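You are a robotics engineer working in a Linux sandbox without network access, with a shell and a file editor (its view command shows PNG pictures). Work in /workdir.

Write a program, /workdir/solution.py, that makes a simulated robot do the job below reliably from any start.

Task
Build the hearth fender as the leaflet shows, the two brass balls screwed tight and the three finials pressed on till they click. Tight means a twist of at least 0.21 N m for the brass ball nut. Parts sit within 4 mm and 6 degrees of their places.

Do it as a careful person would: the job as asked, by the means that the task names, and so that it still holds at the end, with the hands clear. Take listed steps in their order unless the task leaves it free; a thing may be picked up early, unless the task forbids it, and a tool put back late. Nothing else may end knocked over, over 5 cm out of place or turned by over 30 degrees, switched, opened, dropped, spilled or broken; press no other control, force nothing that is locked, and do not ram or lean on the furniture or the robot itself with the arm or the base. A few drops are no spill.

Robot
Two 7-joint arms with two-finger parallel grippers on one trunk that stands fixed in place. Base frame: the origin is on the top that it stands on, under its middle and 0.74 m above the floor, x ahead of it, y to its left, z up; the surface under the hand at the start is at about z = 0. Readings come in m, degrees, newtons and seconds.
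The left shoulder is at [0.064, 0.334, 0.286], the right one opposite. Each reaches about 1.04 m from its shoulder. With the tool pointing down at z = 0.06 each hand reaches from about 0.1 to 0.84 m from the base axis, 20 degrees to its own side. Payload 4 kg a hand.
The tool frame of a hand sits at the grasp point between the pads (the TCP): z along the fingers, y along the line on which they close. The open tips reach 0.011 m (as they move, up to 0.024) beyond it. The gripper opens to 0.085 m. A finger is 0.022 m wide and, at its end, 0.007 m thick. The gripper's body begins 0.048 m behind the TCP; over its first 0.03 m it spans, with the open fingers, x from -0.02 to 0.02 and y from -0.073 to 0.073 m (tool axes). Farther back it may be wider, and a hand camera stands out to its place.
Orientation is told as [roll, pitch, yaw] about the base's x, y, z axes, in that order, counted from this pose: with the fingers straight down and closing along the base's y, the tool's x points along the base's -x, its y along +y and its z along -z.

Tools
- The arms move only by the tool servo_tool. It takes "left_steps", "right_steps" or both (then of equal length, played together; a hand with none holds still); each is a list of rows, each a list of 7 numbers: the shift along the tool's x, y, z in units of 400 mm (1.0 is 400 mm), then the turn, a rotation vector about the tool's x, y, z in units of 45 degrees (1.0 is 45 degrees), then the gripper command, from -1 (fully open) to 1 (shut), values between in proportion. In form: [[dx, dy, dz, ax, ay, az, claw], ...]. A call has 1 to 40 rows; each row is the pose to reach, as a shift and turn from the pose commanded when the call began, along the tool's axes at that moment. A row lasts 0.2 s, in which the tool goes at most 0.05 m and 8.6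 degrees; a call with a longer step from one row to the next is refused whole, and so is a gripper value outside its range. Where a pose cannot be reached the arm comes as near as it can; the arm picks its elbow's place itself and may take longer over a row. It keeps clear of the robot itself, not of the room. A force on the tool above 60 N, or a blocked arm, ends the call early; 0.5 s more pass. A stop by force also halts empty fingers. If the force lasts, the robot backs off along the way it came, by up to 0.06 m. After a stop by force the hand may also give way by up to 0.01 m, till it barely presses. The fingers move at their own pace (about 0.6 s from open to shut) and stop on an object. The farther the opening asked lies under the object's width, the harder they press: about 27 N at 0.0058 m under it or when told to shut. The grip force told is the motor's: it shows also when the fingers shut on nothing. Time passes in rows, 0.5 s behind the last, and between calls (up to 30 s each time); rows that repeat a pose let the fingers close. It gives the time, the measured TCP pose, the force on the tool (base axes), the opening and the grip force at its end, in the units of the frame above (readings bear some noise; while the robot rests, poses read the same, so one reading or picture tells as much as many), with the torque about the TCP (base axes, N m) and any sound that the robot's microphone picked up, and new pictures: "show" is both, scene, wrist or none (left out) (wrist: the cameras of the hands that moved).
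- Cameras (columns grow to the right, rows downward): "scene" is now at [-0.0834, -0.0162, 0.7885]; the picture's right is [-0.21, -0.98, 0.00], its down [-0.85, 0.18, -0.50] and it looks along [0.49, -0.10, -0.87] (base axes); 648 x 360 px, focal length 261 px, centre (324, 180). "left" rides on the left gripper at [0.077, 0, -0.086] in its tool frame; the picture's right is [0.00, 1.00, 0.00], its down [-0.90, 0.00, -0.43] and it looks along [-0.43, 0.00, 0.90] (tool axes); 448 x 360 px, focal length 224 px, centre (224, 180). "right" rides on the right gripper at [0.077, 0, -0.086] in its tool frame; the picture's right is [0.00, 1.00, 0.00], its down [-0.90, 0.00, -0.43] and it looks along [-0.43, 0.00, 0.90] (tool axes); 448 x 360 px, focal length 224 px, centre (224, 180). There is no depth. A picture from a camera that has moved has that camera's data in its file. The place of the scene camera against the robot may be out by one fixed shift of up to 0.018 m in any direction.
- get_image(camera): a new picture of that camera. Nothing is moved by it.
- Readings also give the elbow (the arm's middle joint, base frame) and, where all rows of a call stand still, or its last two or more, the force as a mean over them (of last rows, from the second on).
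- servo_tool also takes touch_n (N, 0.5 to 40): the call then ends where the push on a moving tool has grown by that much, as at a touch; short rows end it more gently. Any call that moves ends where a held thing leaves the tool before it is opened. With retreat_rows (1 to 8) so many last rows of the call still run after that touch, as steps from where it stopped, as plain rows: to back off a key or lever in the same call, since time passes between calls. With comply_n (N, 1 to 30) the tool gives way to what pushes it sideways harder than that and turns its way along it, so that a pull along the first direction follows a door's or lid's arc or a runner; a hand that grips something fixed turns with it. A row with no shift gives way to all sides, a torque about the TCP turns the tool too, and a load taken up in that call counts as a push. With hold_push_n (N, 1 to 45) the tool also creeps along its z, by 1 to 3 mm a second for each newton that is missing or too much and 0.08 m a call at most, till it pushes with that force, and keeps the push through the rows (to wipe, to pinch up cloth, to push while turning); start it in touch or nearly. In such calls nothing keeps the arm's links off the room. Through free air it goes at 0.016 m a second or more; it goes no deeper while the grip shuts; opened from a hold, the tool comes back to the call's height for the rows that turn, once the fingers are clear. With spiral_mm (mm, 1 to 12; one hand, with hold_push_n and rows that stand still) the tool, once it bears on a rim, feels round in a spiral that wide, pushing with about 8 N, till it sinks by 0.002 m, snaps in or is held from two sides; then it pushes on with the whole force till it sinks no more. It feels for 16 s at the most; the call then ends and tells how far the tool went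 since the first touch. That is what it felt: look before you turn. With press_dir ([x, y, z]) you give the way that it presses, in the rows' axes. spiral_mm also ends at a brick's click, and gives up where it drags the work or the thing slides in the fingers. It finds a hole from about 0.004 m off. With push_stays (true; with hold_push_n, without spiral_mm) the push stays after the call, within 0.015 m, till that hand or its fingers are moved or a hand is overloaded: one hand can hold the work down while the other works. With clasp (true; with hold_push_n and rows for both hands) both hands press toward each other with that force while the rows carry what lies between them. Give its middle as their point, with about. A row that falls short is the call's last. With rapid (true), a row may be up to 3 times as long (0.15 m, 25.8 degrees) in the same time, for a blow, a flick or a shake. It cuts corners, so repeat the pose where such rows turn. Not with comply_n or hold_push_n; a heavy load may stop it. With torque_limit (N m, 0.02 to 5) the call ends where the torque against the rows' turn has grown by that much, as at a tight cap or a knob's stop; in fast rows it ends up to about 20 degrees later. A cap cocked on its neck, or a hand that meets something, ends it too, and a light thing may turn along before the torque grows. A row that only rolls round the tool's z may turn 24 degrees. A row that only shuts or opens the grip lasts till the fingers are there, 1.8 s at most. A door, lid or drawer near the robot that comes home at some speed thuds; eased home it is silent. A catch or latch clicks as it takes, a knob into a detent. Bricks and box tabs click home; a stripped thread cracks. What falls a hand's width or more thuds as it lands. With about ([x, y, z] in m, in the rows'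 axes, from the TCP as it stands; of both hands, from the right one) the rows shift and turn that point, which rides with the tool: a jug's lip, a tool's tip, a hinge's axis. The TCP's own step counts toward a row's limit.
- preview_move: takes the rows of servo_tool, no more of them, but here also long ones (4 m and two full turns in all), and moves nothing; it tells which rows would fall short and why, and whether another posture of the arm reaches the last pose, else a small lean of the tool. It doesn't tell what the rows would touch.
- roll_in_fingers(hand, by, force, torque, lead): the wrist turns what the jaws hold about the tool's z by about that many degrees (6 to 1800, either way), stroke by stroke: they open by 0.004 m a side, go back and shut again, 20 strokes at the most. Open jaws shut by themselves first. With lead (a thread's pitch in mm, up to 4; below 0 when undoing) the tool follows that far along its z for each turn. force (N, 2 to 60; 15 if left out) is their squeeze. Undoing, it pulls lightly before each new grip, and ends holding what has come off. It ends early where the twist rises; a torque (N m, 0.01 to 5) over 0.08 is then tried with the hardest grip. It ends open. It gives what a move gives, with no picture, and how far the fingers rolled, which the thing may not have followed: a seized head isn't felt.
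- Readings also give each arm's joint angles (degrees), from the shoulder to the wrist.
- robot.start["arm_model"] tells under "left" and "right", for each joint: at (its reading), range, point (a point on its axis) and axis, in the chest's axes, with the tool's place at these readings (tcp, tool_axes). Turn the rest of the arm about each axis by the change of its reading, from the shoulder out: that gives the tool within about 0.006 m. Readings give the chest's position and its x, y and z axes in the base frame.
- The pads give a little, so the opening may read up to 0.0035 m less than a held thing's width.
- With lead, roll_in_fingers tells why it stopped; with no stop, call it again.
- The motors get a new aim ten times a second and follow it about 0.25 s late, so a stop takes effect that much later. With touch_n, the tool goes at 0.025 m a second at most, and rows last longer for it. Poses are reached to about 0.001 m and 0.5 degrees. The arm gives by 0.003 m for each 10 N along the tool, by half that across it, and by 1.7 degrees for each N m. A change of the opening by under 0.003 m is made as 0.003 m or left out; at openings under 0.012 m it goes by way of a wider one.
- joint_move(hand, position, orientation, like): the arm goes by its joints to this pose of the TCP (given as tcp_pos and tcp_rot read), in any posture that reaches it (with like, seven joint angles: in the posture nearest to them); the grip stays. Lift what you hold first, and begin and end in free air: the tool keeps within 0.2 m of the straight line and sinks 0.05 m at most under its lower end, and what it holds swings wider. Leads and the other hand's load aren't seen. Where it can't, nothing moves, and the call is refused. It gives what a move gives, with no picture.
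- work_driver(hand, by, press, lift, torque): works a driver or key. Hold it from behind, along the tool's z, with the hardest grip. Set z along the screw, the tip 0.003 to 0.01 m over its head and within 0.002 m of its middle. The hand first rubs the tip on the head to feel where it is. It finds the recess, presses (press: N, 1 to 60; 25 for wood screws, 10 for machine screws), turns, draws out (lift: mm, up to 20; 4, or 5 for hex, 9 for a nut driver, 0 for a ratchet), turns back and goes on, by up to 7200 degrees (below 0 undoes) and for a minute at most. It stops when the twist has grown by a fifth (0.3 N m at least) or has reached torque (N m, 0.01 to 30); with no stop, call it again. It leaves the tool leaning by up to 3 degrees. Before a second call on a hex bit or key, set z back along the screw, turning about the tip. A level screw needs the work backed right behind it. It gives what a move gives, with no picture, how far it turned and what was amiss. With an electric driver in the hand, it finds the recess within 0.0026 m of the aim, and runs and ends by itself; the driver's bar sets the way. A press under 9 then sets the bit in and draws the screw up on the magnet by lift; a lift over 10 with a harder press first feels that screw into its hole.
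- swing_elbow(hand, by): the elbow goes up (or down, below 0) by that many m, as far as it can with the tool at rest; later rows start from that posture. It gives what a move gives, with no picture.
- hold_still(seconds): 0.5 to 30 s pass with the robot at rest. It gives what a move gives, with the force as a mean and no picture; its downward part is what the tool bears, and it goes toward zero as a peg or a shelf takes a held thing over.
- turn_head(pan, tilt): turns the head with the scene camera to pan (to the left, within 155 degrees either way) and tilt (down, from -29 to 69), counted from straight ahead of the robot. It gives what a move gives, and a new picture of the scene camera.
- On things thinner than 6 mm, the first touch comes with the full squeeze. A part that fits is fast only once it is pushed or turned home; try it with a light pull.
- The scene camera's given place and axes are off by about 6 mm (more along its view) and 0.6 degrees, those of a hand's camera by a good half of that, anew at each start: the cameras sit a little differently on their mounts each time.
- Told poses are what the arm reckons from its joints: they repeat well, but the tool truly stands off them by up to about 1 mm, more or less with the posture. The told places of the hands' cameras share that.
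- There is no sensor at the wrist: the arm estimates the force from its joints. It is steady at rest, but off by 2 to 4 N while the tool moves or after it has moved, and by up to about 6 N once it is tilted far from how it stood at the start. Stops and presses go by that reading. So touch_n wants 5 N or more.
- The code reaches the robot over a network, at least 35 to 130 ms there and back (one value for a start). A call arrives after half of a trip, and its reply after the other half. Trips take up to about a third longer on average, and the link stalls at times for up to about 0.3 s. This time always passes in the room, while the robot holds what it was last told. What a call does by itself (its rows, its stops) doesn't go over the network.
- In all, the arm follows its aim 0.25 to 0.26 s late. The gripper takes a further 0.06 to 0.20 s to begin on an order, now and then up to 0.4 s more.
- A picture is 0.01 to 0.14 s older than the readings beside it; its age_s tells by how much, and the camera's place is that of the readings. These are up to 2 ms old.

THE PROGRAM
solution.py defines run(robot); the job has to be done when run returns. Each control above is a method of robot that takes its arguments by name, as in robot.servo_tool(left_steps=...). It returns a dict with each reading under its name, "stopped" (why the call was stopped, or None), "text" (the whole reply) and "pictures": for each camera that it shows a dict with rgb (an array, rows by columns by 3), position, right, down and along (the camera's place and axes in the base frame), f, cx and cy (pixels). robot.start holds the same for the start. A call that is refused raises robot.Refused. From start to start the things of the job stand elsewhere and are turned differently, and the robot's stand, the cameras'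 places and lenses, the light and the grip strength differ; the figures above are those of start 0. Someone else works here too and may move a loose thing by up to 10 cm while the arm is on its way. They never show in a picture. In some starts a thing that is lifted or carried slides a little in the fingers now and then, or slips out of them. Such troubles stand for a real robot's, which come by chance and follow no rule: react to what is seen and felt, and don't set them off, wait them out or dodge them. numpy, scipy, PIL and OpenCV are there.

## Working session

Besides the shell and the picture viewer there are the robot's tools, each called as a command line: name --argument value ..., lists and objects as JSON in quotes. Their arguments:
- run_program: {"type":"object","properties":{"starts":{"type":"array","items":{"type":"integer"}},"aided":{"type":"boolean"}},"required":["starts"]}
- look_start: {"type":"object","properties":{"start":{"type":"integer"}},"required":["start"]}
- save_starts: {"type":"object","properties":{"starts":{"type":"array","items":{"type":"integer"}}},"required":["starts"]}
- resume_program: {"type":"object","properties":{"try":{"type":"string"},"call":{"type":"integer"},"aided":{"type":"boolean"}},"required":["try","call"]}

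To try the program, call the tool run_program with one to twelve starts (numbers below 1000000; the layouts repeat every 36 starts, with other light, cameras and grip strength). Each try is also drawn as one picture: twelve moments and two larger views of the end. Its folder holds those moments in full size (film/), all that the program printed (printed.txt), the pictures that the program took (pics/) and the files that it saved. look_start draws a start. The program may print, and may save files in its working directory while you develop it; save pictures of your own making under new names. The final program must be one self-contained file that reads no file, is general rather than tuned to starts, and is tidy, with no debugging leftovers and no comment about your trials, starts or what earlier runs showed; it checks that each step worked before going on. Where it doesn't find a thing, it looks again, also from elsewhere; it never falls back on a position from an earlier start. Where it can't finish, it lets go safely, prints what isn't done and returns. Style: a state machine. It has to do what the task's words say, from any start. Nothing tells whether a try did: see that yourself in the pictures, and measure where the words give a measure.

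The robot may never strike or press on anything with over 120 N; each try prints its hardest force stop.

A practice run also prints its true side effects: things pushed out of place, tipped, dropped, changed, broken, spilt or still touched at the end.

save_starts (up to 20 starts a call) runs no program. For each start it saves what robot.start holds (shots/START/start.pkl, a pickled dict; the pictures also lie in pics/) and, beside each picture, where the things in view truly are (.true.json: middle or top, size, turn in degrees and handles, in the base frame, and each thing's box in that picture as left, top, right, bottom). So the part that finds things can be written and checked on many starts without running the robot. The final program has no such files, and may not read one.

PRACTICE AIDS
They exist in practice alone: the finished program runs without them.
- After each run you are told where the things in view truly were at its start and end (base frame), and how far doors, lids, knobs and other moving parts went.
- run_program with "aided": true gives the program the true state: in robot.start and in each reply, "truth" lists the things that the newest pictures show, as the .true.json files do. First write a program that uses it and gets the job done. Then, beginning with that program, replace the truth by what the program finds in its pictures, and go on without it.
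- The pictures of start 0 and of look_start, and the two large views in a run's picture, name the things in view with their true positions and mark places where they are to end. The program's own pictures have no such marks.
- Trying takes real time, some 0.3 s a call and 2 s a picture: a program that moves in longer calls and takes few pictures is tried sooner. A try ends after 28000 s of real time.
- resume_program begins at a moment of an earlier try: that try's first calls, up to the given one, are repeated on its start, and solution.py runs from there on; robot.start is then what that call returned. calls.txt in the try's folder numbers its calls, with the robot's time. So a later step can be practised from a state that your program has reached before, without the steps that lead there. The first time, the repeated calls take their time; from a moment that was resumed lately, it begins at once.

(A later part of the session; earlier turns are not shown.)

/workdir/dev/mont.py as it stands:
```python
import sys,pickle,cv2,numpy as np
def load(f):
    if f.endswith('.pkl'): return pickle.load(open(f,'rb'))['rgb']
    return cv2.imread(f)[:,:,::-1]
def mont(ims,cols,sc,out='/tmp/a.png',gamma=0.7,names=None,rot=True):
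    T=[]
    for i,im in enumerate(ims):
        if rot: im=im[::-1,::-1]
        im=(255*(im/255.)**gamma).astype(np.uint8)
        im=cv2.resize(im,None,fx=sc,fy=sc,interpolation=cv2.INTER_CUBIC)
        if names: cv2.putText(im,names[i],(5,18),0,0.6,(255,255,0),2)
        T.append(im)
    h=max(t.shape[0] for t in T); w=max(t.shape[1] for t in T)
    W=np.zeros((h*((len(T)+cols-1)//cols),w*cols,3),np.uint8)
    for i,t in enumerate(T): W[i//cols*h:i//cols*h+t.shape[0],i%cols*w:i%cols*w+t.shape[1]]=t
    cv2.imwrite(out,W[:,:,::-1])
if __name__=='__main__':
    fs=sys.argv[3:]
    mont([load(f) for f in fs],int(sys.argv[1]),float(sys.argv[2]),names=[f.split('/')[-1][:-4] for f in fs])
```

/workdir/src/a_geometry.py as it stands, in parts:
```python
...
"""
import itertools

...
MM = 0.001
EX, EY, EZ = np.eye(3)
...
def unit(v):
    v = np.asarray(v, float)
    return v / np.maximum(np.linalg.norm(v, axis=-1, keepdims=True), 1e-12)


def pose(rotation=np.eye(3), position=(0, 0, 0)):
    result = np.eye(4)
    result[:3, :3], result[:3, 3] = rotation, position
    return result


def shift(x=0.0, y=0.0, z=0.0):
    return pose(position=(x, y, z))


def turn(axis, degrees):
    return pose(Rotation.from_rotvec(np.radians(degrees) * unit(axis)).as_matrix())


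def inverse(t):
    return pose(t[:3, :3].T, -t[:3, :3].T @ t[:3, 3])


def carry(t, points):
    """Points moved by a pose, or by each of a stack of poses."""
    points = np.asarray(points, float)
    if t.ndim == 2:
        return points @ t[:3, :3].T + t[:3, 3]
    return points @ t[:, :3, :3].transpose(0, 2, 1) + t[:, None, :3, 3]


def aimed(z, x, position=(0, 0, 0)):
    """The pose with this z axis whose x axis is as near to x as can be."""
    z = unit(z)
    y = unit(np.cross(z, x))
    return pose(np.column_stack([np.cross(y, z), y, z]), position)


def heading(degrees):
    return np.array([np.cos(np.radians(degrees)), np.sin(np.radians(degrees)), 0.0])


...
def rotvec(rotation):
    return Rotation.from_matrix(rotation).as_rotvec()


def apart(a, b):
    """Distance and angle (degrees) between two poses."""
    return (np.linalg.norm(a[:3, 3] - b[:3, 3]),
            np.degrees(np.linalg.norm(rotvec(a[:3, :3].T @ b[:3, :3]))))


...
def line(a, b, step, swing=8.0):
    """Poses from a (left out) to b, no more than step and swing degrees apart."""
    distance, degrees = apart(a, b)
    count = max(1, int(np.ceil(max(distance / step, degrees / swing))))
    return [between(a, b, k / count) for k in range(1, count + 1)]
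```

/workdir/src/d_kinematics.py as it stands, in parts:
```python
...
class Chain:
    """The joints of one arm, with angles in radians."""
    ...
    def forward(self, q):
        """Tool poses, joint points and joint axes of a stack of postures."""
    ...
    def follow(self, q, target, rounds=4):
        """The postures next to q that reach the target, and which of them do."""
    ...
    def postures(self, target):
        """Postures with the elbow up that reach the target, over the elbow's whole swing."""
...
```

View /tmp/a.png

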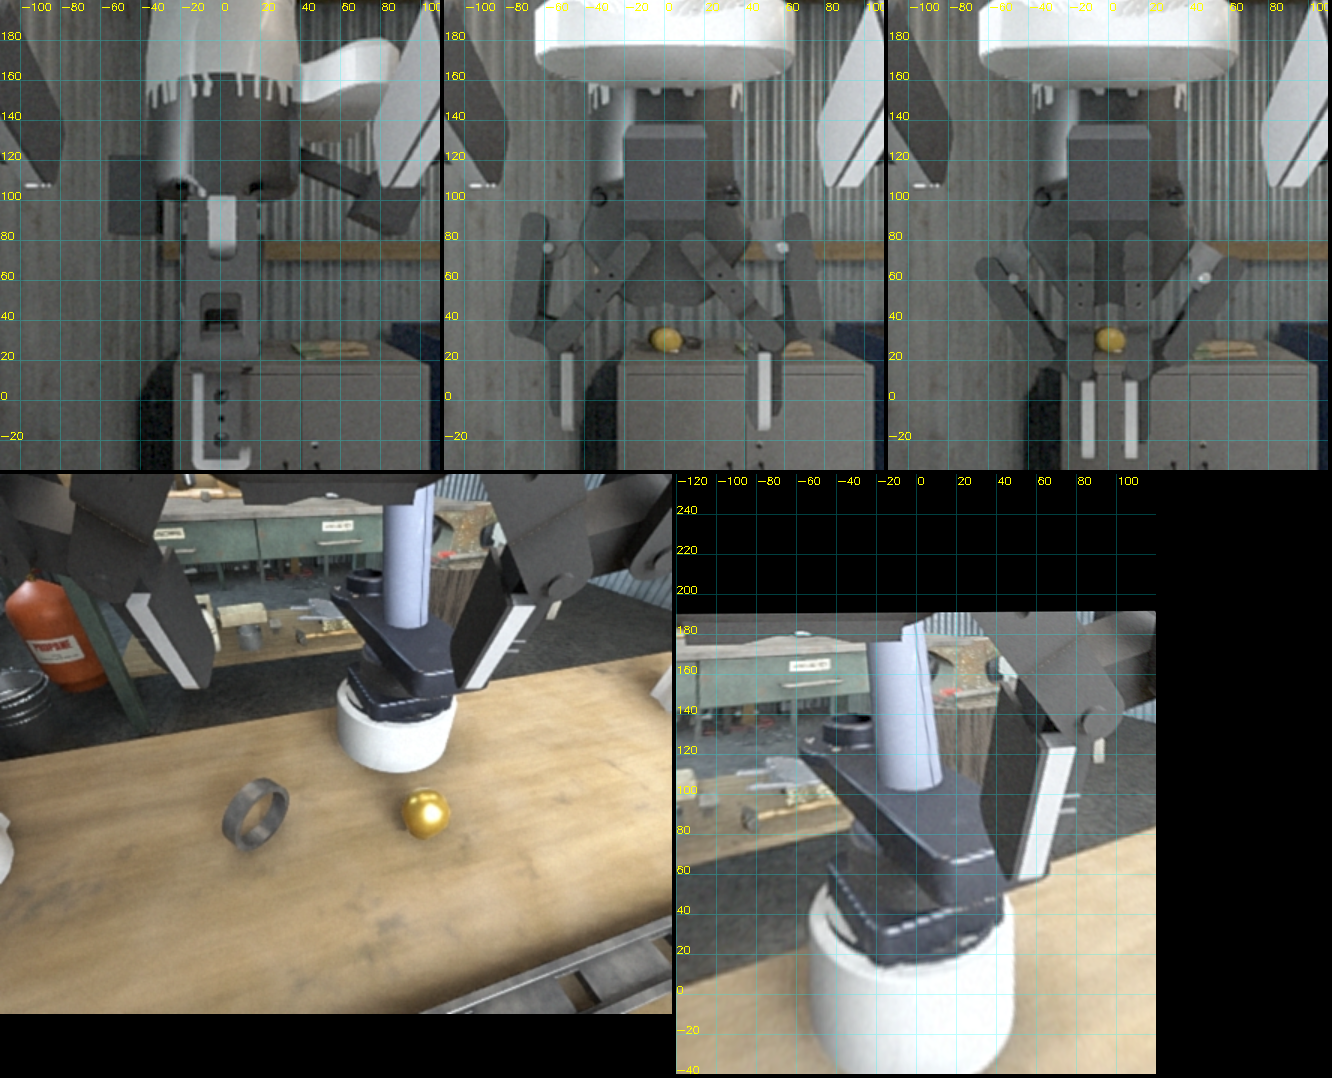

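```bash
cd /workdir
cat > src/b_shapes.py <<'E'
# ----------------------------------------------------------------------------- shapes

class Solid:
    """A convex solid along its z axis. A station is (z, half width[, half depth]) in mm."""

    def __init__(self, stations, at=np.eye(4), round_=False):
        rows = np.array([(s[0], s[1], s[-1]) for s in stations], float) * MM
        phases = np.arange(20) * np.pi / 10
        rim = (np.column_stack([np.cos(phases), np.sin(phases)]) if round_
               else np.array([(1, 1), (-1, 1), (-1, -1), (1, -1)]))
        self.faces = [carry(at, np.column_stack([rim * row[1:], np.full(len(rim), row[0])]))
                      for row in rows]
        self.vertices = np.vstack(self.faces)
        self.frame = at @ shift(z=(rows[0, 0] + rows[-1, 0]) / 2)
        self.half = np.array([rows[:, 1].max(), rows[:, 2].max(), abs(rows[-1, 0] - rows[0, 0]) / 2])
        self.round = round_

    def spheres(self):
        """Rows of (x, y, z, radius) that fill the solid, with its corners."""
        radius = self.half.min()
        spans = [np.linspace(radius - h, h - radius, int(np.ceil((h - radius) / max(radius, 5 * MM))) + 1)
                 for h in self.half]
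        centres = np.array(list(itertools.product(*spans)))
        if self.round:
            centres = centres[np.hypot(centres[:, 0], centres[:, 1]) <= self.half[0] - radius + MM]
        corners = self.vertices[::5] if self.round else self.vertices
        return np.vstack([np.column_stack([carry(self.frame, centres), np.full(len(centres), radius)]),
                          np.column_stack([corners, np.zeros(len(corners))])])


def box(x, y, z):
    """A box between these (low, high) bounds in mm."""
    half = (x[1] - x[0]) / 2, (y[1] - y[0]) / 2
    return Solid([(z[0], *half), (z[1], *half)], shift(np.mean(x) * MM, np.mean(y) * MM))


def lathe(stations, at=np.eye(4)):
    return Solid(stations, at, round_=True)


def strut(start, end, half, depth=None):
    """A rod between two points in mm: round, or a box that is depth deep to each side along x."""
    start, end = np.array(start, float), np.array(end, float)
    way = end - start
    at = aimed(way, EX if abs(unit(way)[0]) < 0.9 else EY, start * MM)
    size = (half,) if depth is None else (depth, half)
    return Solid([(0, *size), (np.linalg.norm(way), *size)], at, round_=depth is None)


class Shape:
    """Solids of one colour, with holes that go through and pits that do not."""

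    def __init__(self, name, tone, solids, holes=(), pits=()):
        self.name, self.tone = name, tone
        self.solids, self.holes, self.pits = list(solids), list(holes), list(pits)
        self.vertices = np.vstack([s.vertices for s in self.solids])
        self.middle = (self.vertices.min(0) + self.vertices.max(0)) / 2
        self.spheres = np.vstack([s.spheres() for s in self.solids])


PLACES = (-120, -60, 0, 60, 120)        # mm along the base, where the bars stand
RACK_PLACES = (-96, -48, 0, 48, 96)
BASE_TOP, SOCKET_FLOOR, RACK_TOP, RACK_FLOOR = 46 * MM, 20 * MM, 40 * MM, 8 * MM
COLLAR, SHOULDER, BAR_LENGTH = 118 * MM, 173 * MM, 197 * MM      # above a bar's foot
RAIL_THICKNESS, RING_RADIUS, BALL_MIDDLE, BUD_BELLY = 8 * MM, 23.3 * MM, 20 * MM, 15 * MM


def squares(places, low, high, half):
    return [box((x - half, x + half), (-half, half), (low, high)) for x in places]


def make_base():
    solids = [box((-145, 145), (-16, 16), (12, 46))]
    for x in (-90, 90):
        solids.append(box((x - 10, x + 10), (-59, 59), (0, 10)))
        solids += [strut((x - 10, y, 10), (x + 10, y, 10), 10) for y in (-59, 59)]
    return Shape("fender base", "iron", solids, pits=squares(PLACES, 20, 44.2, 6.5))


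SHANK = Solid([(0, 5), (1, 6), (173, 6)])
PIN = lathe([(173, 4), (191.5, 4), (197, 2)])
BASE = make_base()
POST = Shape("collared post", "iron", [SHANK, Solid([(106, 11), (118, 11)]),
                                       lathe([(173, 4), (194.5, 4), (196, 2.8)])])
TWISTED = Shape("twisted bar", "iron", [SHANK, lathe([(42, 7.3), (104, 7.3)]), PIN])
KNUCKLED = Shape("knuckled bar", "iron", [
    SHANK, PIN, lathe([(64, 9), (71, 14.7), (79, 14.7), (86, 9)]),
    lathe([(57, 7), (59, 10.3), (62, 10.3)]), lathe([(88, 10.3), (91, 10.3), (93, 7)])])
CHANNEL = Shape("channel rail", "iron",
                [box((-140, 140), (-13, 13), (0, 8)), box((-140, 140), (9, 13), (8, 12)),
                 box((-140, 140), (-13, -9), (8, 12))], holes=squares(PLACES, 0, 8, 7.2))
BRASS = Shape("brass rail", "brass", [box((-140, 140), (-12, 12), (0, 8))],
              holes=[lathe([(0, 4.6), (8, 4.6)], shift(x * MM)) for x in PLACES])
RING = Shape("forged ring", "iron", [lathe([(-6, 23.3), (6, 23.3)])],
             holes=[lathe([(-6, 19.3), (6, 19.3)])])
NUT = Shape("brass ball nut", "brass", [
    lathe([(0, 8.5), (7, 8.5)]),
    lathe([(6, 8.5), (12, 13.3), (17, 15.3), (23, 15.3), (29, 12.5), (33, 8), (35, 3)])])
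FINIAL = Shape("bud finial", "iron", [
    lathe([(0, 9), (7, 9)]), lathe([(6, 8.8), (12, 11.4), (17, 12), (24, 10.6)]),
    lathe([(24, 10.6), (32, 7.3), (42, 1.8)])])
RACK = Shape("bar block", "wood", [box((-120, 120), (-40, 40), (0, 40))])
RING_BLOCK = Shape("ring block", "wood", [box((-112, 112), (-25, 25), (0, 16))])
LEAFLET = Shape("leaflet", "iron", [strut((0, 1, 0), (0, 136, 264), 1.5, 210)])
LEAFLET_STAND = Shape("leaflet stand", "iron",
                      [strut((0, 42, -20), (0, 177, 244), 45, 210), box((-210, 210), (70, 195), (0, 90))])
BARS, RAILS = (POST, TWISTED, KNUCKLED), (CHANNEL, BRASS)

FULL_GAP = 0.0853
MAST = Shape("mast", None, [lathe([(0, 48), (50, 48)]), box((-90, 60), (-30, 30), (50, 115)),
                            lathe([(115, 22), (700, 22)]), box((-150, 30), (-90, 90), (700, 860))])


def tip_reach(gap):
    """How far the finger tips reach beyond the TCP."""
    return (np.sqrt(57.15 ** 2 - (gap / MM / 2 - 5.9) ** 2) - 32.95) * MM


@functools.cache
def hand_shape(gap_mm):
    """The gripper with its camera and the wrist, in the tool frame."""
    half, tip = gap_mm / 2, tip_reach(gap_mm * MM) / MM
    solids = [box((-20, 20), (-18, 18), (-62, -48)), box((-20, 20), (-41, 41), (-100, -62)),
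              lathe([(-275, 40), (-100, 39)]), box((-56, -30), (-20, 20), (-122, -82)),
              box((60, 101), (-22, 22), (-115, -82)), box((35, 92), (-48, 48), (-182, -128))]
    for side in (1, -1):
        knuckle = (0, side * (half + 26), tip - 46)
        crank = (0, side * 62, -88 + 0.28 * (85 - gap_mm))
        solids += [box((-11, 11), sorted((side * half, side * (half + 7))), (tip - 38, tip)),
                   box((-8, 8), sorted((side * (half + 7), side * (half + 12))), (tip - 38, tip - 8)),
                   strut((0, side * (half + 3), tip - 44), (0, side * (half + 31), tip - 46), 7, 13.5),
                   strut((0, side * 12.7, -77), (0, side * (half + 7), tip - 42), 6, 19.5),
                   strut(knuckle, crank, 7, 13.5)]
    return Shape("hand", None, solids)


class Thing:
    """A shape at a pose."""

    def __init__(self, shape, at):
        self.shape, self.pose = shape, at

    @property
    def middle(self):
        return carry(self.pose, self.shape.middle)


class Obstacles:
    """The solids of some things as boxes and cylinders, for distances and lines of sight."""

    def __init__(self, things):
        placed = [(t.pose @ s.frame, s) for t in things for s in t.shape.solids]
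        frames = np.array([f for f, _ in placed]).reshape(-1, 4, 4)
        self.rotation, self.centre = frames[:, :3, :3], frames[:, :3, 3]
        self.half = np.array([s.half for _, s in placed]).reshape(-1, 3)
        self.round = np.array([s.round for _, s in placed], bool)

    def distance(self, points, which):
        """Signed distance of each stack of points from the solid with the same index in which."""
        local = np.abs((points - self.centre[which, None]) @ self.rotation[which])
        round_ = self.round[which]
        local[round_, :, 0] = np.hypot(local[round_, :, 0], local[round_, :, 1])
        excess = local - self.half[which, None]
        excess[round_, :, 1] = -1
        return np.sqrt((np.maximum(excess, 0) ** 2).sum(-1)) + np.minimum(excess.max(-1), 0)

    def clearance(self, centres, radii, most=0.04):
        """For each stack of spheres the free room around it, up to most."""
        free = np.full(len(centres), most)
        if not len(self.half):
            return free
        low, high = centres.min(1), centres.max(1)
        span = np.einsum("kij,kj->ki", np.abs(self.rotation), self.half) + most + radii.max()
        near = ((self.centre + span > low[:, None]) & (self.centre - span < high[:, None])).all(-1)
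        stack, which = np.nonzero(near)
        for k in range(0, len(stack), 400):
            part = slice(k, k + 400)
            np.minimum.at(free, stack[part], (self.distance(centres[stack[part]], which[part]) - radii).min(1))
        return free

    def hides(self, eye, points, grow=0.0):
        """Which points lie behind a solid, seen from the eye."""
        half = (self.half * np.where(self.round[:, None], (0.87, 0.87, 1), 1) + grow)[:, None]
        origin = (eye - self.centre)[:, None] @ self.rotation
        rays = (points - eye) @ self.rotation + 1e-12
        first, second = (-half - origin) / rays, (half - origin) / rays
        enter, leave = np.minimum(first, second).max(-1), np.maximum(first, second).min(-1)
        short = 1 - (grow + 1.5 * MM) / np.linalg.norm(points - eye, axis=1)
        return ((enter < leave) & (enter > 0) & (enter < short)).any(0)
E
sed -i 's/^import itertools/import functools\nimport heapq\nimport itertools/' src/a_geometry.py
cat > src/e_arm.py <<'E'
# ----------------------------------------------------------------------------- arms

TOOL_DOWN = np.diag([-1.0, 1.0, -1.0])
CAMERA_MOUNT = pose(np.column_stack([EY, unit((-0.9027, 0, -0.4302)), unit((-0.4302, 0, 0.9027))]),
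                    (0.077, 0, -0.086))
PARKED = np.radians([0, -6, 0, 58, 0, 110, 0])
LINK_RADIUS = 0.058
ROBOT_MARGIN, TRAVEL_MARGIN = 0.02, 0.018


class Room:
    """What the moving arm has to keep clear of."""

    def __init__(self, arm, things, wall):
        self.things, self.wall = Obstacles(things), wall
        self.body = Obstacles([Thing(MAST, np.eye(4))] + arm.other.body())
        self.column = Obstacles(arm.body()[:1])

    def clearance(self, centres, radii, own_column=True):
        free = np.minimum(self.things.clearance(centres, radii), (centres[..., 2] - radii).min(1))
        for body in (self.body, self.column)[:1 + own_column]:
            free = np.minimum(free, body.clearance(centres, radii, 0.04 + ROBOT_MARGIN) - ROBOT_MARGIN)
        return np.minimum(free, (self.wall[3] - centres @ self.wall[:3] - radii).min(1))

    def around(self, spheres, poses):
        return self.clearance(carry(np.array(poses), spheres[:, :3]), spheres[:, 3])


class Arm:
    """One arm: its readings, its plans in joint space and its moves."""

    def __init__(self, link, side):
        self.link, self.side, self.other = link, side, None
        start = link.reply
        self.chain = Chain(start["arm_model"][side],
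                           pose(np.array(start["chest axes"]).T, start["chest position"]))
        self.camera_error = np.eye(4)
        self.opening = FULL_GAP
        self.load = None            # the thing in the fingers, with its pose in the tool frame

    def reading(self, name):
        return np.array(self.link.reply[f"{self.side}_{name}"], float)

    @property
    def tool(self):
        turned = Rotation.from_euler("xyz", self.reading("tcp_rot"), degrees=True).as_matrix()
        return pose(turned @ TOOL_DOWN, self.reading("tcp_pos"))

    @property
    def q(self):
        return np.radians(self.reading("joint angles"))

    @property
    def gap(self):
        return float(np.clip(self.reading("finger_gap"), 0, FULL_GAP))

    def body(self):
        """Column, upper arm, forearm and hand as they stand."""
        shoulder, elbow, wrist = self.chain.forward(self.q[None])[1][0, [1, 3, 5]] / MM
        radius = LINK_RADIUS / MM
        links = [strut(self.chain.shoulder / MM * (1, 1, 0), self.chain.shoulder / MM + 50 * EZ, 50)]
        links += [strut(a - 45 * unit(b - a), b + 45 * unit(b - a), radius)
                  for a, b in ((shoulder, elbow), (elbow, wrist))]
        return ([Thing(Shape("link", None, [link]), np.eye(4)) for link in links]
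                + [Thing(hand_shape(round(self.gap / MM)), self.tool)])

    # ---- planning

    def link_clearance(self, q, room):
        """The free room around upper arm and forearm, and between upper arm and hand."""
        tools, points, _ = self.chain.forward(q)
        shoulder, elbow, wrist = (points[:, j, None] for j in (1, 3, 5))
        shares = np.linspace(0, 1, 7)[:, None]
        upper, fore = shoulder + shares * (elbow - shoulder), elbow + shares * (wrist - elbow)
        free = room.clearance(np.hstack([upper[2:], fore][0:0] or [upper[:, 2:], fore]),
                              np.full(12, LINK_RADIUS), own_column=False)
        hand = carry(tools, [(0, 0, -0.2), (0.05, 0, -0.15), (0.05, 0, -0.09), (0, 0, -0.06)])
        folded = np.linalg.norm(hand[:, :, None] - upper[:, None], axis=-1).min((1, 2)) - 0.125
        return np.minimum(free, folded)

    def postures_along(self, poses, room):
        """Postures at the first and the last pose from which the arm follows all of them; and their costs."""
        first = self.chain.postures(poses[0])
        q = first = first[first[:, 5] > 0]
        cost = np.zeros(len(q))
        for target in poses:
            if not len(q):
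                break
            moved, reached = self.chain.follow(q, target, 3)
            slack, free = np.degrees(self.chain.slack(moved)), self.link_clearance(moved, room)
            good = reached & (slack > 4) & (free > 0.012) & (np.abs(moved - q).max(1) < 0.6)
            strain = np.maximum(0, 1 - slack / 20) + np.maximum(0, 1 - free / 0.04)
            first, q, cost = first[good], moved[good], np.maximum(cost, strain)[good]
        if len(q):
            elbow = self.chain.forward(q)[1][:, 3] - self.chain.shoulder
            cost = cost + 2.5 * (0.42 - elbow[:, 2]) + 0.25 * np.abs(first[:, [2, 4]]).sum(1)
        return first, q, cost

    def moving_spheres(self):
        spheres = hand_shape(round(self.gap / MM)).spheres
        if self.load is None:
            return spheres
        load = self.load.shape.spheres
        return np.vstack([spheres, np.column_stack([carry(self.load.pose, load[:, :3]), load[:, 3]])])

    def route(self, goal, room):
        """Postures on the way to the goal, with free straight moves in joint space between them."""
        spheres = self.moving_spheres()

        def clearance(q):
            return np.minimum(room.around(spheres, self.chain.forward(q)[0]), self.link_clearance(q, room))

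        nodes = [self.q, goal, PARKED, (self.q + goal) / 2]
        for q in (nodes[0], nodes[1], nodes[3]):
            tool = self.chain.forward(q[None])[0][0]
            inward = unit((self.chain.shoulder - tool[:3, 3]) * (1, 1, 0))
            for rise, pull in ((0.07, 0), (0.15, 0), (0.26, 0), (0.08, 0.08), (0.2, 0.15), (0.12, -0.12)):
                raised, reached = self.chain.follow(q[None], shift(*(rise * EZ + pull * inward)) @ tool, 7)
                if reached[0] and self.chain.slack(raised)[0] > 0.03:
                    nodes.append(raised[0])
        for swing in (-0.7, 0.7):
            nodes += [np.array([swing, *PARKED[1:6], roll]) for roll in (self.q[6], goal[6])]
        nodes = np.array(nodes)
        tools, free = self.chain.forward(nodes)[0], clearance(nodes)

        def is_free(a, b):
            span = np.abs(nodes[b] - nodes[a]).max()
            length = max(span * 0.35, np.linalg.norm(tools[b, :3, 3] - tools[a, :3, 3]))
            shares = np.linspace(0, 1, int(length / 0.02) + 3)[1:-1]
            need = np.minimum.reduce([np.full(len(shares), TRAVEL_MARGIN), free[a] - MM + 0.1 * length * shares,
                                      free[b] - MM + 0.1 * length * (1 - shares)])
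            way = nodes[a] + shares[:, None] * (nodes[b] - nodes[a])
            return all((clearance(way[k::3]) >= need[k::3]).all() for k in range(min(3, len(way))))

        usable = [k for k in range(1, len(nodes)) if k == 1 or free[k] > TRAVEL_MARGIN]
        effort = np.abs(nodes[:, None] - nodes).max(-1) + 0.3
        queue, done = [(0.0, 0.0, (0,))], set()
        while queue:
            _, spent, way = heapq.heappop(queue)
            last = way[-1]
            if last in done or (len(way) > 1 and not is_free(way[-2], last)):
                continue
            if last == 1:
                return nodes[list(way[1:])]
            done.add(last)
            for k in usable:
                total = spent + effort[last, k]
                heapq.heappush(queue, (total + (k != 1) * effort[k, 1], total, way + (k,)))
        return None

    # ---- moving

    def travel(self, goal, room):
        """Go to a posture through free air. Tells whether it worked."""
        way = self.route(goal, room)
        if way is None:
            return False
        for q in way:
            start = self.q
            legs = int(np.abs(q - start)[:6].max() / np.radians(75)) + 1
            for leg in range(1, legs + 1):
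                if not self.jump(start + (q - start) * leg / legs):
                    return False
        return True

    def jump(self, q):
        if np.abs(q - self.q).max() < 0.005:
            return True
        tool = self.chain.forward(q[None])[0][0]
        angles = Rotation.from_matrix(tool[:3, :3] @ TOOL_DOWN).as_euler("xyz", degrees=True)
        try:
            reply = self.link.call("joint_move", hand=self.side, position=tool[:3, 3].tolist(),
                                   orientation=angles.tolist(), like=np.degrees(q).tolist())
        except self.link.refused:
            return False
        return not reply["stopped"] and apart(self.tool, tool)[0] < 0.01

    def rows(self, poses):
        here, claw = inverse(self.tool), float(np.clip(1 - 2 * self.opening / FULL_GAP, -1, 1))
        steps = [here @ target for target in poses]
        return {self.side + "_steps": [[*(s[:3, 3] / 0.4).tolist(), *(rotvec(s[:3, :3]) / (np.pi / 4)).tolist(), claw]
                                       for s in steps]}

    def play(self, poses, **options):
        return self.link.call("servo_tool", **self.rows(poses), **options)

    def glide(self, target, step=0.025, rest=0, **options):
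        """Move the tool on a straight line and stay there for some rows."""
        poses = line(self.tool, target, step) + [target] * rest
        for k in range(0, len(poses), 40):
            reply = self.play(poses[k:k + 40], **options)
            if reply["stopped"]:
                break
        return reply

    def can_glide(self, *targets):
        """Whether the robot itself finds these poses in reach, one after the other."""
        reply = self.link.ask("preview_move", **self.rows(targets))
        return "fall short" not in reply["text"]

    def set_fingers(self, opening):
        self.opening = float(np.clip(opening, 0, FULL_GAP))
        return self.play([self.tool] * 2)


class Link:
    """The robot's controls, with the newest readings."""

    def __init__(self, robot):
        self.robot, self.refused, self.reply = robot, robot.Refused, robot.start

    def ask(self, control, **arguments):
        return getattr(self.robot, control)(**arguments)

    def call(self, control, **arguments):
        self.reply = self.ask(control, **arguments)
        return self.reply
E
python3 - <<'E'
import re
s=open('/workdir/src/e_arm.py').read()
s=s.replace("np.hstack([upper[2:], fore][0:0] or [upper[:, 2:], fore]),\n                              np.full(12, LINK_RADIUS), own_column=False)","np.hstack([upper[:, 2:], fore]), np.full(12, LINK_RADIUS), own_column=False)")
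open('/workdir/src/e_arm.py','w').write(s)
E
cat > dev/build.py <<'E'
import glob,sys
parts=[open(f).read().rstrip()+'\n' for f in sorted(glob.glob('/workdir/src/*.py'))]
text='\n\n'.join(parts)
open('/workdir/dev/core.py','w').write(text)
for extra in sys.argv[1:]: text+='\n\n'+open(extra).read()
open('/workdir/solution.py','w').write(text)
E
cat > dev/collect.py <<'E'
def run(robot):
    import pickle,time
    link=Link(robot); L,R=Arm(link,'left'),Arm(link,'right'); L.other,R.other=R,L
    truth={}; shots=[]
    def note(o):
        for t in o.get('truth',[]): truth[(t['name'],tuple(t['centre']))]=t
    def keep(cam,o):
        note(o); shots.append(dict(cam=cam,pic=o['pictures'][cam],reply={k:v for k,v in link.reply.items() if k not in('pictures','truth','text')}))
    note(robot.start)
    base=[t for t in truth.values() if t['name']=='fender base'][0]
    end=abs(np.cos(np.radians(base['yaw'])))>0.7
    back=-EY if end else EX; along=np.cross(back,EZ)
    lf=pose(np.column_stack([along,back,EZ]),np.array(base['centre'])*(1,1,0)+back*0.18)
    wall=np.append(back,0.45 if end else 0.8)
    slab=Thing(Shape('slab',None,[box((-1000,1500),(-1500,1500),(0,255))]),np.eye(4))
    for a in(L,R):
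        print('park',a.travel(PARKED,Room(a,[slab],wall)),np.degrees(a.q).round())
    for pan in(-35,25): keep('scene',link.call('turn_head',pan=pan,tilt=58))
    link.call('turn_head',pan=0,tilt=60)
    pts=[carry(lf,(u,v,0)) for i,u in enumerate((-0.52,-0.26,0,0.26,0.5)) for v in (0.02,-0.2,-0.42)[::1 if i%2 else -1]]
    pts=[p for p in pts if not(end and p[0]<-0.05)]
    t0=time.process_time()
    for a in(R,L):
        room=Room(a,[slab],wall)
        for p in pts:
            if (p[1]>0.0)!=(a is L): continue
            opts=[]
            for az in range(0,360,30):
              for el in(90,72,55):
                view=heading(az)*np.cos(np.radians(el))-EZ*np.sin(np.radians(el))
                down=heading(az)*np.sin(np.radians(el))+EZ*np.cos(np.radians(el))
                cam=aimed(view,np.cross(down,view),p-view*0.43/np.sin(np.radians(el)))@turn(EX,-16)
                tool=cam@inverse(CAMERA_MOUNT)
                if room.around(hand_shape(85).spheres,[tool])[0]<0.03: continue
                q,_,c=a.postures_along([tool],room)
                for qq,cc in zip(q,c): opts.append((cc+(90-el)/15+0.6*np.abs(qq-a.q).max()+abs(np.dot(heading(az),along)),az,el,qq))
            opts.sort(key=lambda o:o[0])
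            for o in opts[:12:3]:
                if a.travel(o[3],room):
                    keep(a.side,link.ask('get_image',camera=a.side)); break
                print('fail',p.round(2),o[:3])
            else: print('none',p.round(2))
        print('park',a.travel(PARKED,room))
    print('cpu',time.process_time()-t0,len(shots))
    pickle.dump(dict(shots=shots,truth=list(truth.values()),start={k:v for k,v in robot.start.items() if k!='pictures'}),open('data.pkl','wb'))
E
python3 dev/build.py dev/collect.py; python3 -c "
import sys; sys.path.insert(0,'dev')
from core import *
print(len(hand_shape(85).spheres),[ (s.name,len(s.spheres)) for s in (POST,KNUCKLED,CHANNEL,BRASS,RING,NUT,FINIAL,LEAFLET,BASE)])"
```

```text
280 [('collared post', 54), ('knuckled bar', 92), ('channel rail', 169), ('brass rail', 95), ('forged ring', 20), ('brass ball nut', 45), ('bud finial', 45), ('leaflet', 1341), ('fender base', 128)]
```

run_program --starts '[0,13,5]' --aided true

```text
start 0: the program ran to its end; ended at 78 s after 38 calls; force stops 0; side effects: none; picture: runs/008_start0/film.png
truly, at the start (base frame, m): fender base middle [0.354, -0.172, 0.023], turned -91.0 degrees; collared post middle [0.272, 0.162, 0.106], turned -68.0 degrees; twisted bar middle [0.254, 0.207, 0.106], turned -68.0 degrees; knuckled bar middle [0.319, 0.31, 0.013], turned -32.0 degrees; twisted bar middle [0.308, 0.073, 0.106], turned -68.0 degrees; collared post middle [0.29, 0.118, 0.106], turned -68.0 degrees; channel rail middle [0.233, -0.183, 0.006], turned -84.0 degrees; brass rail middle [0.461, -0.224, 0.004], turned -90.0 degrees; forged ring middle [0.173, -0.366, 0.023], turned -121.0 degrees; forged ring middle [0.345, -0.652, 0.023], turned -22.0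 degrees; forged ring middle [0.58, -0.498, 0.023], turned -2.0 degrees; forged ring middle [0.392, -0.513, 0.023], turned -112.0 degrees; bud finial middle [0.115, -0.156, 0.012], turned -26.0 degrees; bud finial middle [0.343, -0.474, 0.012], turned -44.0 degrees; brass ball nut middle [0.391, -0.551, 0.018], turned -96.0 degrees; ring block middle [0.27, -0.485, 0.008], turned -90.0 degrees
truly, at the end (base frame, m): fender base middle [0.354, -0.172, 0.023], turned -91.0 degrees; collared post middle [0.272, 0.162, 0.106], turned -68.0 degrees; twisted bar middle [0.254, 0.207, 0.106], turned -68.0 degrees; knuckled bar middle [0.319, 0.31, 0.013], turned -32.0 degrees; twisted bar middle [0.308, 0.073, 0.106], turned -68.0 degrees; collared post middle [0.29, 0.118, 0.106], turned -68.0 degrees; channel rail middle [0.233, -0.183, 0.006], turned -84.0 degrees; brass rail middle [0.461, -0.224, 0.004], turned -90.0 degrees; forged ring middle [0.173, -0.366, 0.023], turned -121.0 degrees; forged ring middle [0.345, -0.652, 0.023], turned -22.0 degrees; forged ring middle [0.58, -0.498, 0.023], turned -2.0 degrees; forged ring middle [0.392, -0.513, 0.023], turned -112.0 degrees; brass ball nut middle [0.195, -0.644, 0.018], turned 106.0 degrees; bud finial middle [0.115, -0.156, 0.012], turned -26.0 degrees; bud finial middle [0.343, -0.474, 0.012], turned -44.0 degrees; bud finial middle [0.192, -0.531, 0.012], turned -104.0 degrees
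park True [  2.  -6.   2.  58.   0. 110.  -0.]
park True [  1.  -6.   1.  58.  -0. 110.  -0.]
park True
park True
cpu 3.464887263 17

start 13: the program ran to its end; ended at 93 s after 33 calls; force stops 0; side effects: none; picture: runs/008_start13/film.png
truly, at the start (base frame, m): fender base middle [0.519, -0.006, 0.023], turned -179.0 degrees; collared post middle [0.876, -0.011, 0.106], turned 178.0 degrees; twisted bar middle [0.924, -0.013, 0.106], turned 178.0 degrees; knuckled bar middle [0.63, -0.15, 0.015], turned 113.0 degrees; twisted bar middle [0.78, -0.007, 0.106], turned 178.0 degrees; collared post middle [0.828, -0.009, 0.106], turned 178.0 degrees; channel rail middle [0.617, 0.222, 0.006], turned 38.0 degrees; brass rail middle [0.542, -0.131, 0.004], turned 179.0 degrees; forged ring middle [0.14, -0.017, 0.023], turned 85.0 degrees; forged ring middle [0.314, -0.032, 0.023], turned -32.0 degrees; forged ring middle [0.07, 0.046, 0.023], turned 108.0 degrees; forged ring middle [0.165, -0.104, 0.023], turned 128.0 degrees; brass ball nut middle [0.037, 0.106, 0.018], turned 152.0 degrees; bud finial middle [0.309, -0.083, 0.012], turned -6.0 degrees; bud finial middle [0.253, -0.124, 0.012], turned 77.0 degrees; bud finial middle [0.19, 0.222, 0.012], turned -2.0 degrees
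truly, at the end (base frame, m): fender base middle [0.519, -0.006, 0.023], turned -179.0 degrees; collared post middle [0.876, -0.011, 0.106], turned 178.0 degrees; twisted bar middle [0.924, -0.013, 0.106], turned 178.0 degrees; knuckled bar middle [0.63, -0.15, 0.015], turned 113.0 degrees; twisted bar middle [0.78, -0.007, 0.106], turned 178.0 degrees; collared post middle [0.828, -0.009, 0.106], turned 178.0 degrees; channel rail middle [0.617, 0.222, 0.006], turned 38.0 degrees; brass rail middle [0.542, -0.131, 0.004], turned 179.0 degrees; forged ring middle [0.14, -0.017, 0.023], turned 85.0 degrees; forged ring middle [0.314, -0.032, 0.023], turned -32.0 degrees; forged ring middle [0.07, 0.046, 0.023], turned 108.0 degrees; forged ring middle [0.165, -0.104, 0.023], turned 128.0 degrees; brass ball nut middle [0.037, 0.106, 0.018], turned 152.0 degrees; bud finial middle [0.309, -0.083, 0.012], turned -6.0 degrees; bud finial middle [0.253, -0.124, 0.012], turned 77.0 degrees; bud finial middle [0.19, 0.222, 0.012], turned -2.0 degrees
park True [  0.  -6.   0.  58.   0. 110.  -0.]
park True [ -1.  -6.  -1.  58.   0. 110.  -0.]
none [ 1.04 -0.21  0.  ]
fail [ 0.02 -0.21  0.  ] (np.float64(3.0299929675520585), 30, 90)
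park True
none [1.04 0.23 0.  ]
none [1.04 0.01 0.  ]
park True
cpu 2.2093898800000003 14

start 5: the program ran to its end; ended at 85 s after 39 calls; force stops 0; side effects: none; picture: runs/008_start5/film.png
truly, at the start (base frame, m): fender base middle [0.348, 0.063, 0.023], turned -89.0 degrees; collared post middle [0.389, 0.397, 0.106], turned -86.0 degrees; twisted bar middle [0.385, 0.451, 0.106], turned -86.0 degrees; knuckled bar middle [0.383, 0.41, 0.052], turned 121.0 degrees; twisted bar middle [0.395, 0.302, 0.106], turned -86.0 degrees; collared post middle [0.392, 0.35, 0.106], turned -86.0 degrees; channel rail middle [0.127, 0.046, 0.006], turned -84.0 degrees; brass rail middle [0.489, -0.012, 0.004], turned -94.0 degrees; forged ring middle [0.216, -0.119, 0.023], turned 87.0 degrees; forged ring middle [0.37, -0.423, 0.023], turned -59.0 degrees; forged ring middle [0.316, -0.115, 0.023], turned -149.0 degrees; forged ring middle [0.365, -0.27, 0.023], turned 168.0 degrees; brass ball nut middle [0.117, -0.14, 0.018], turned -112.0 degrees; bud finial middle [0.222, 0.05, 0.012], turned -96.0 degrees; bud finial middle [0.343, -0.325, 0.012], turned -110.0 degrees; bud finial middle [0.146, -0.201, 0.012], turned -101.0 degrees
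truly, at the end (base frame, m): fender base middle [0.348, 0.063, 0.023], turned -89.0 degrees; collared post middle [0.389, 0.397, 0.106], turned -86.0 degrees; twisted bar middle [0.385, 0.451, 0.106], turned -86.0 degrees; knuckled bar middle [0.383, 0.41, 0.052], turned 121.0 degrees; twisted bar middle [0.395, 0.302, 0.106], turned -86.0 degrees; collared post middle [0.392, 0.35, 0.106], turned -86.0 degrees; channel rail middle [0.127, 0.046, 0.006], turned -84.0 degrees; brass rail middle [0.489, -0.012, 0.004], turned -94.0 degrees; forged ring middle [0.216, -0.119, 0.023], turned 87.0 degrees; forged ring middle [0.37, -0.423, 0.023], turned -59.0 degrees; forged ring middle [0.316, -0.115, 0.023], turned -149.0 degrees; forged ring middle [0.365, -0.27, 0.023], turned 168.0 degrees; brass ball nut middle [0.117, -0.14, 0.018], turned -112.0 degrees; bud finial middle [0.222, 0.05, 0.012], turned -96.0 degrees; bud finial middle [0.343, -0.325, 0.012], turned -110.0 degrees; bud finial middle [0.146, -0.201, 0.012], turned -101.0 degrees
park True [ -4.  -6.  -3.  58.  -1. 110.   1.]
park True [ -4.  -6.  -3.  58.  -1. 110.   1.]
park True
park True
cpu 3.494362046 17
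```

```bash
cd /workdir; python3 - <<'E'
import sys,pickle; sys.path.insert(0,'dev')
from mont import *
d=pickle.load(open('runs/008_start5/data.pkl','rb'))
ims=[s['pic']['rgb'] for s in d['shots']]
mont([i[:, 100:548] if i.shape[1]>448 else i for i in ims],6,0.72,rot=False)
E
```

```text
(no output)
```

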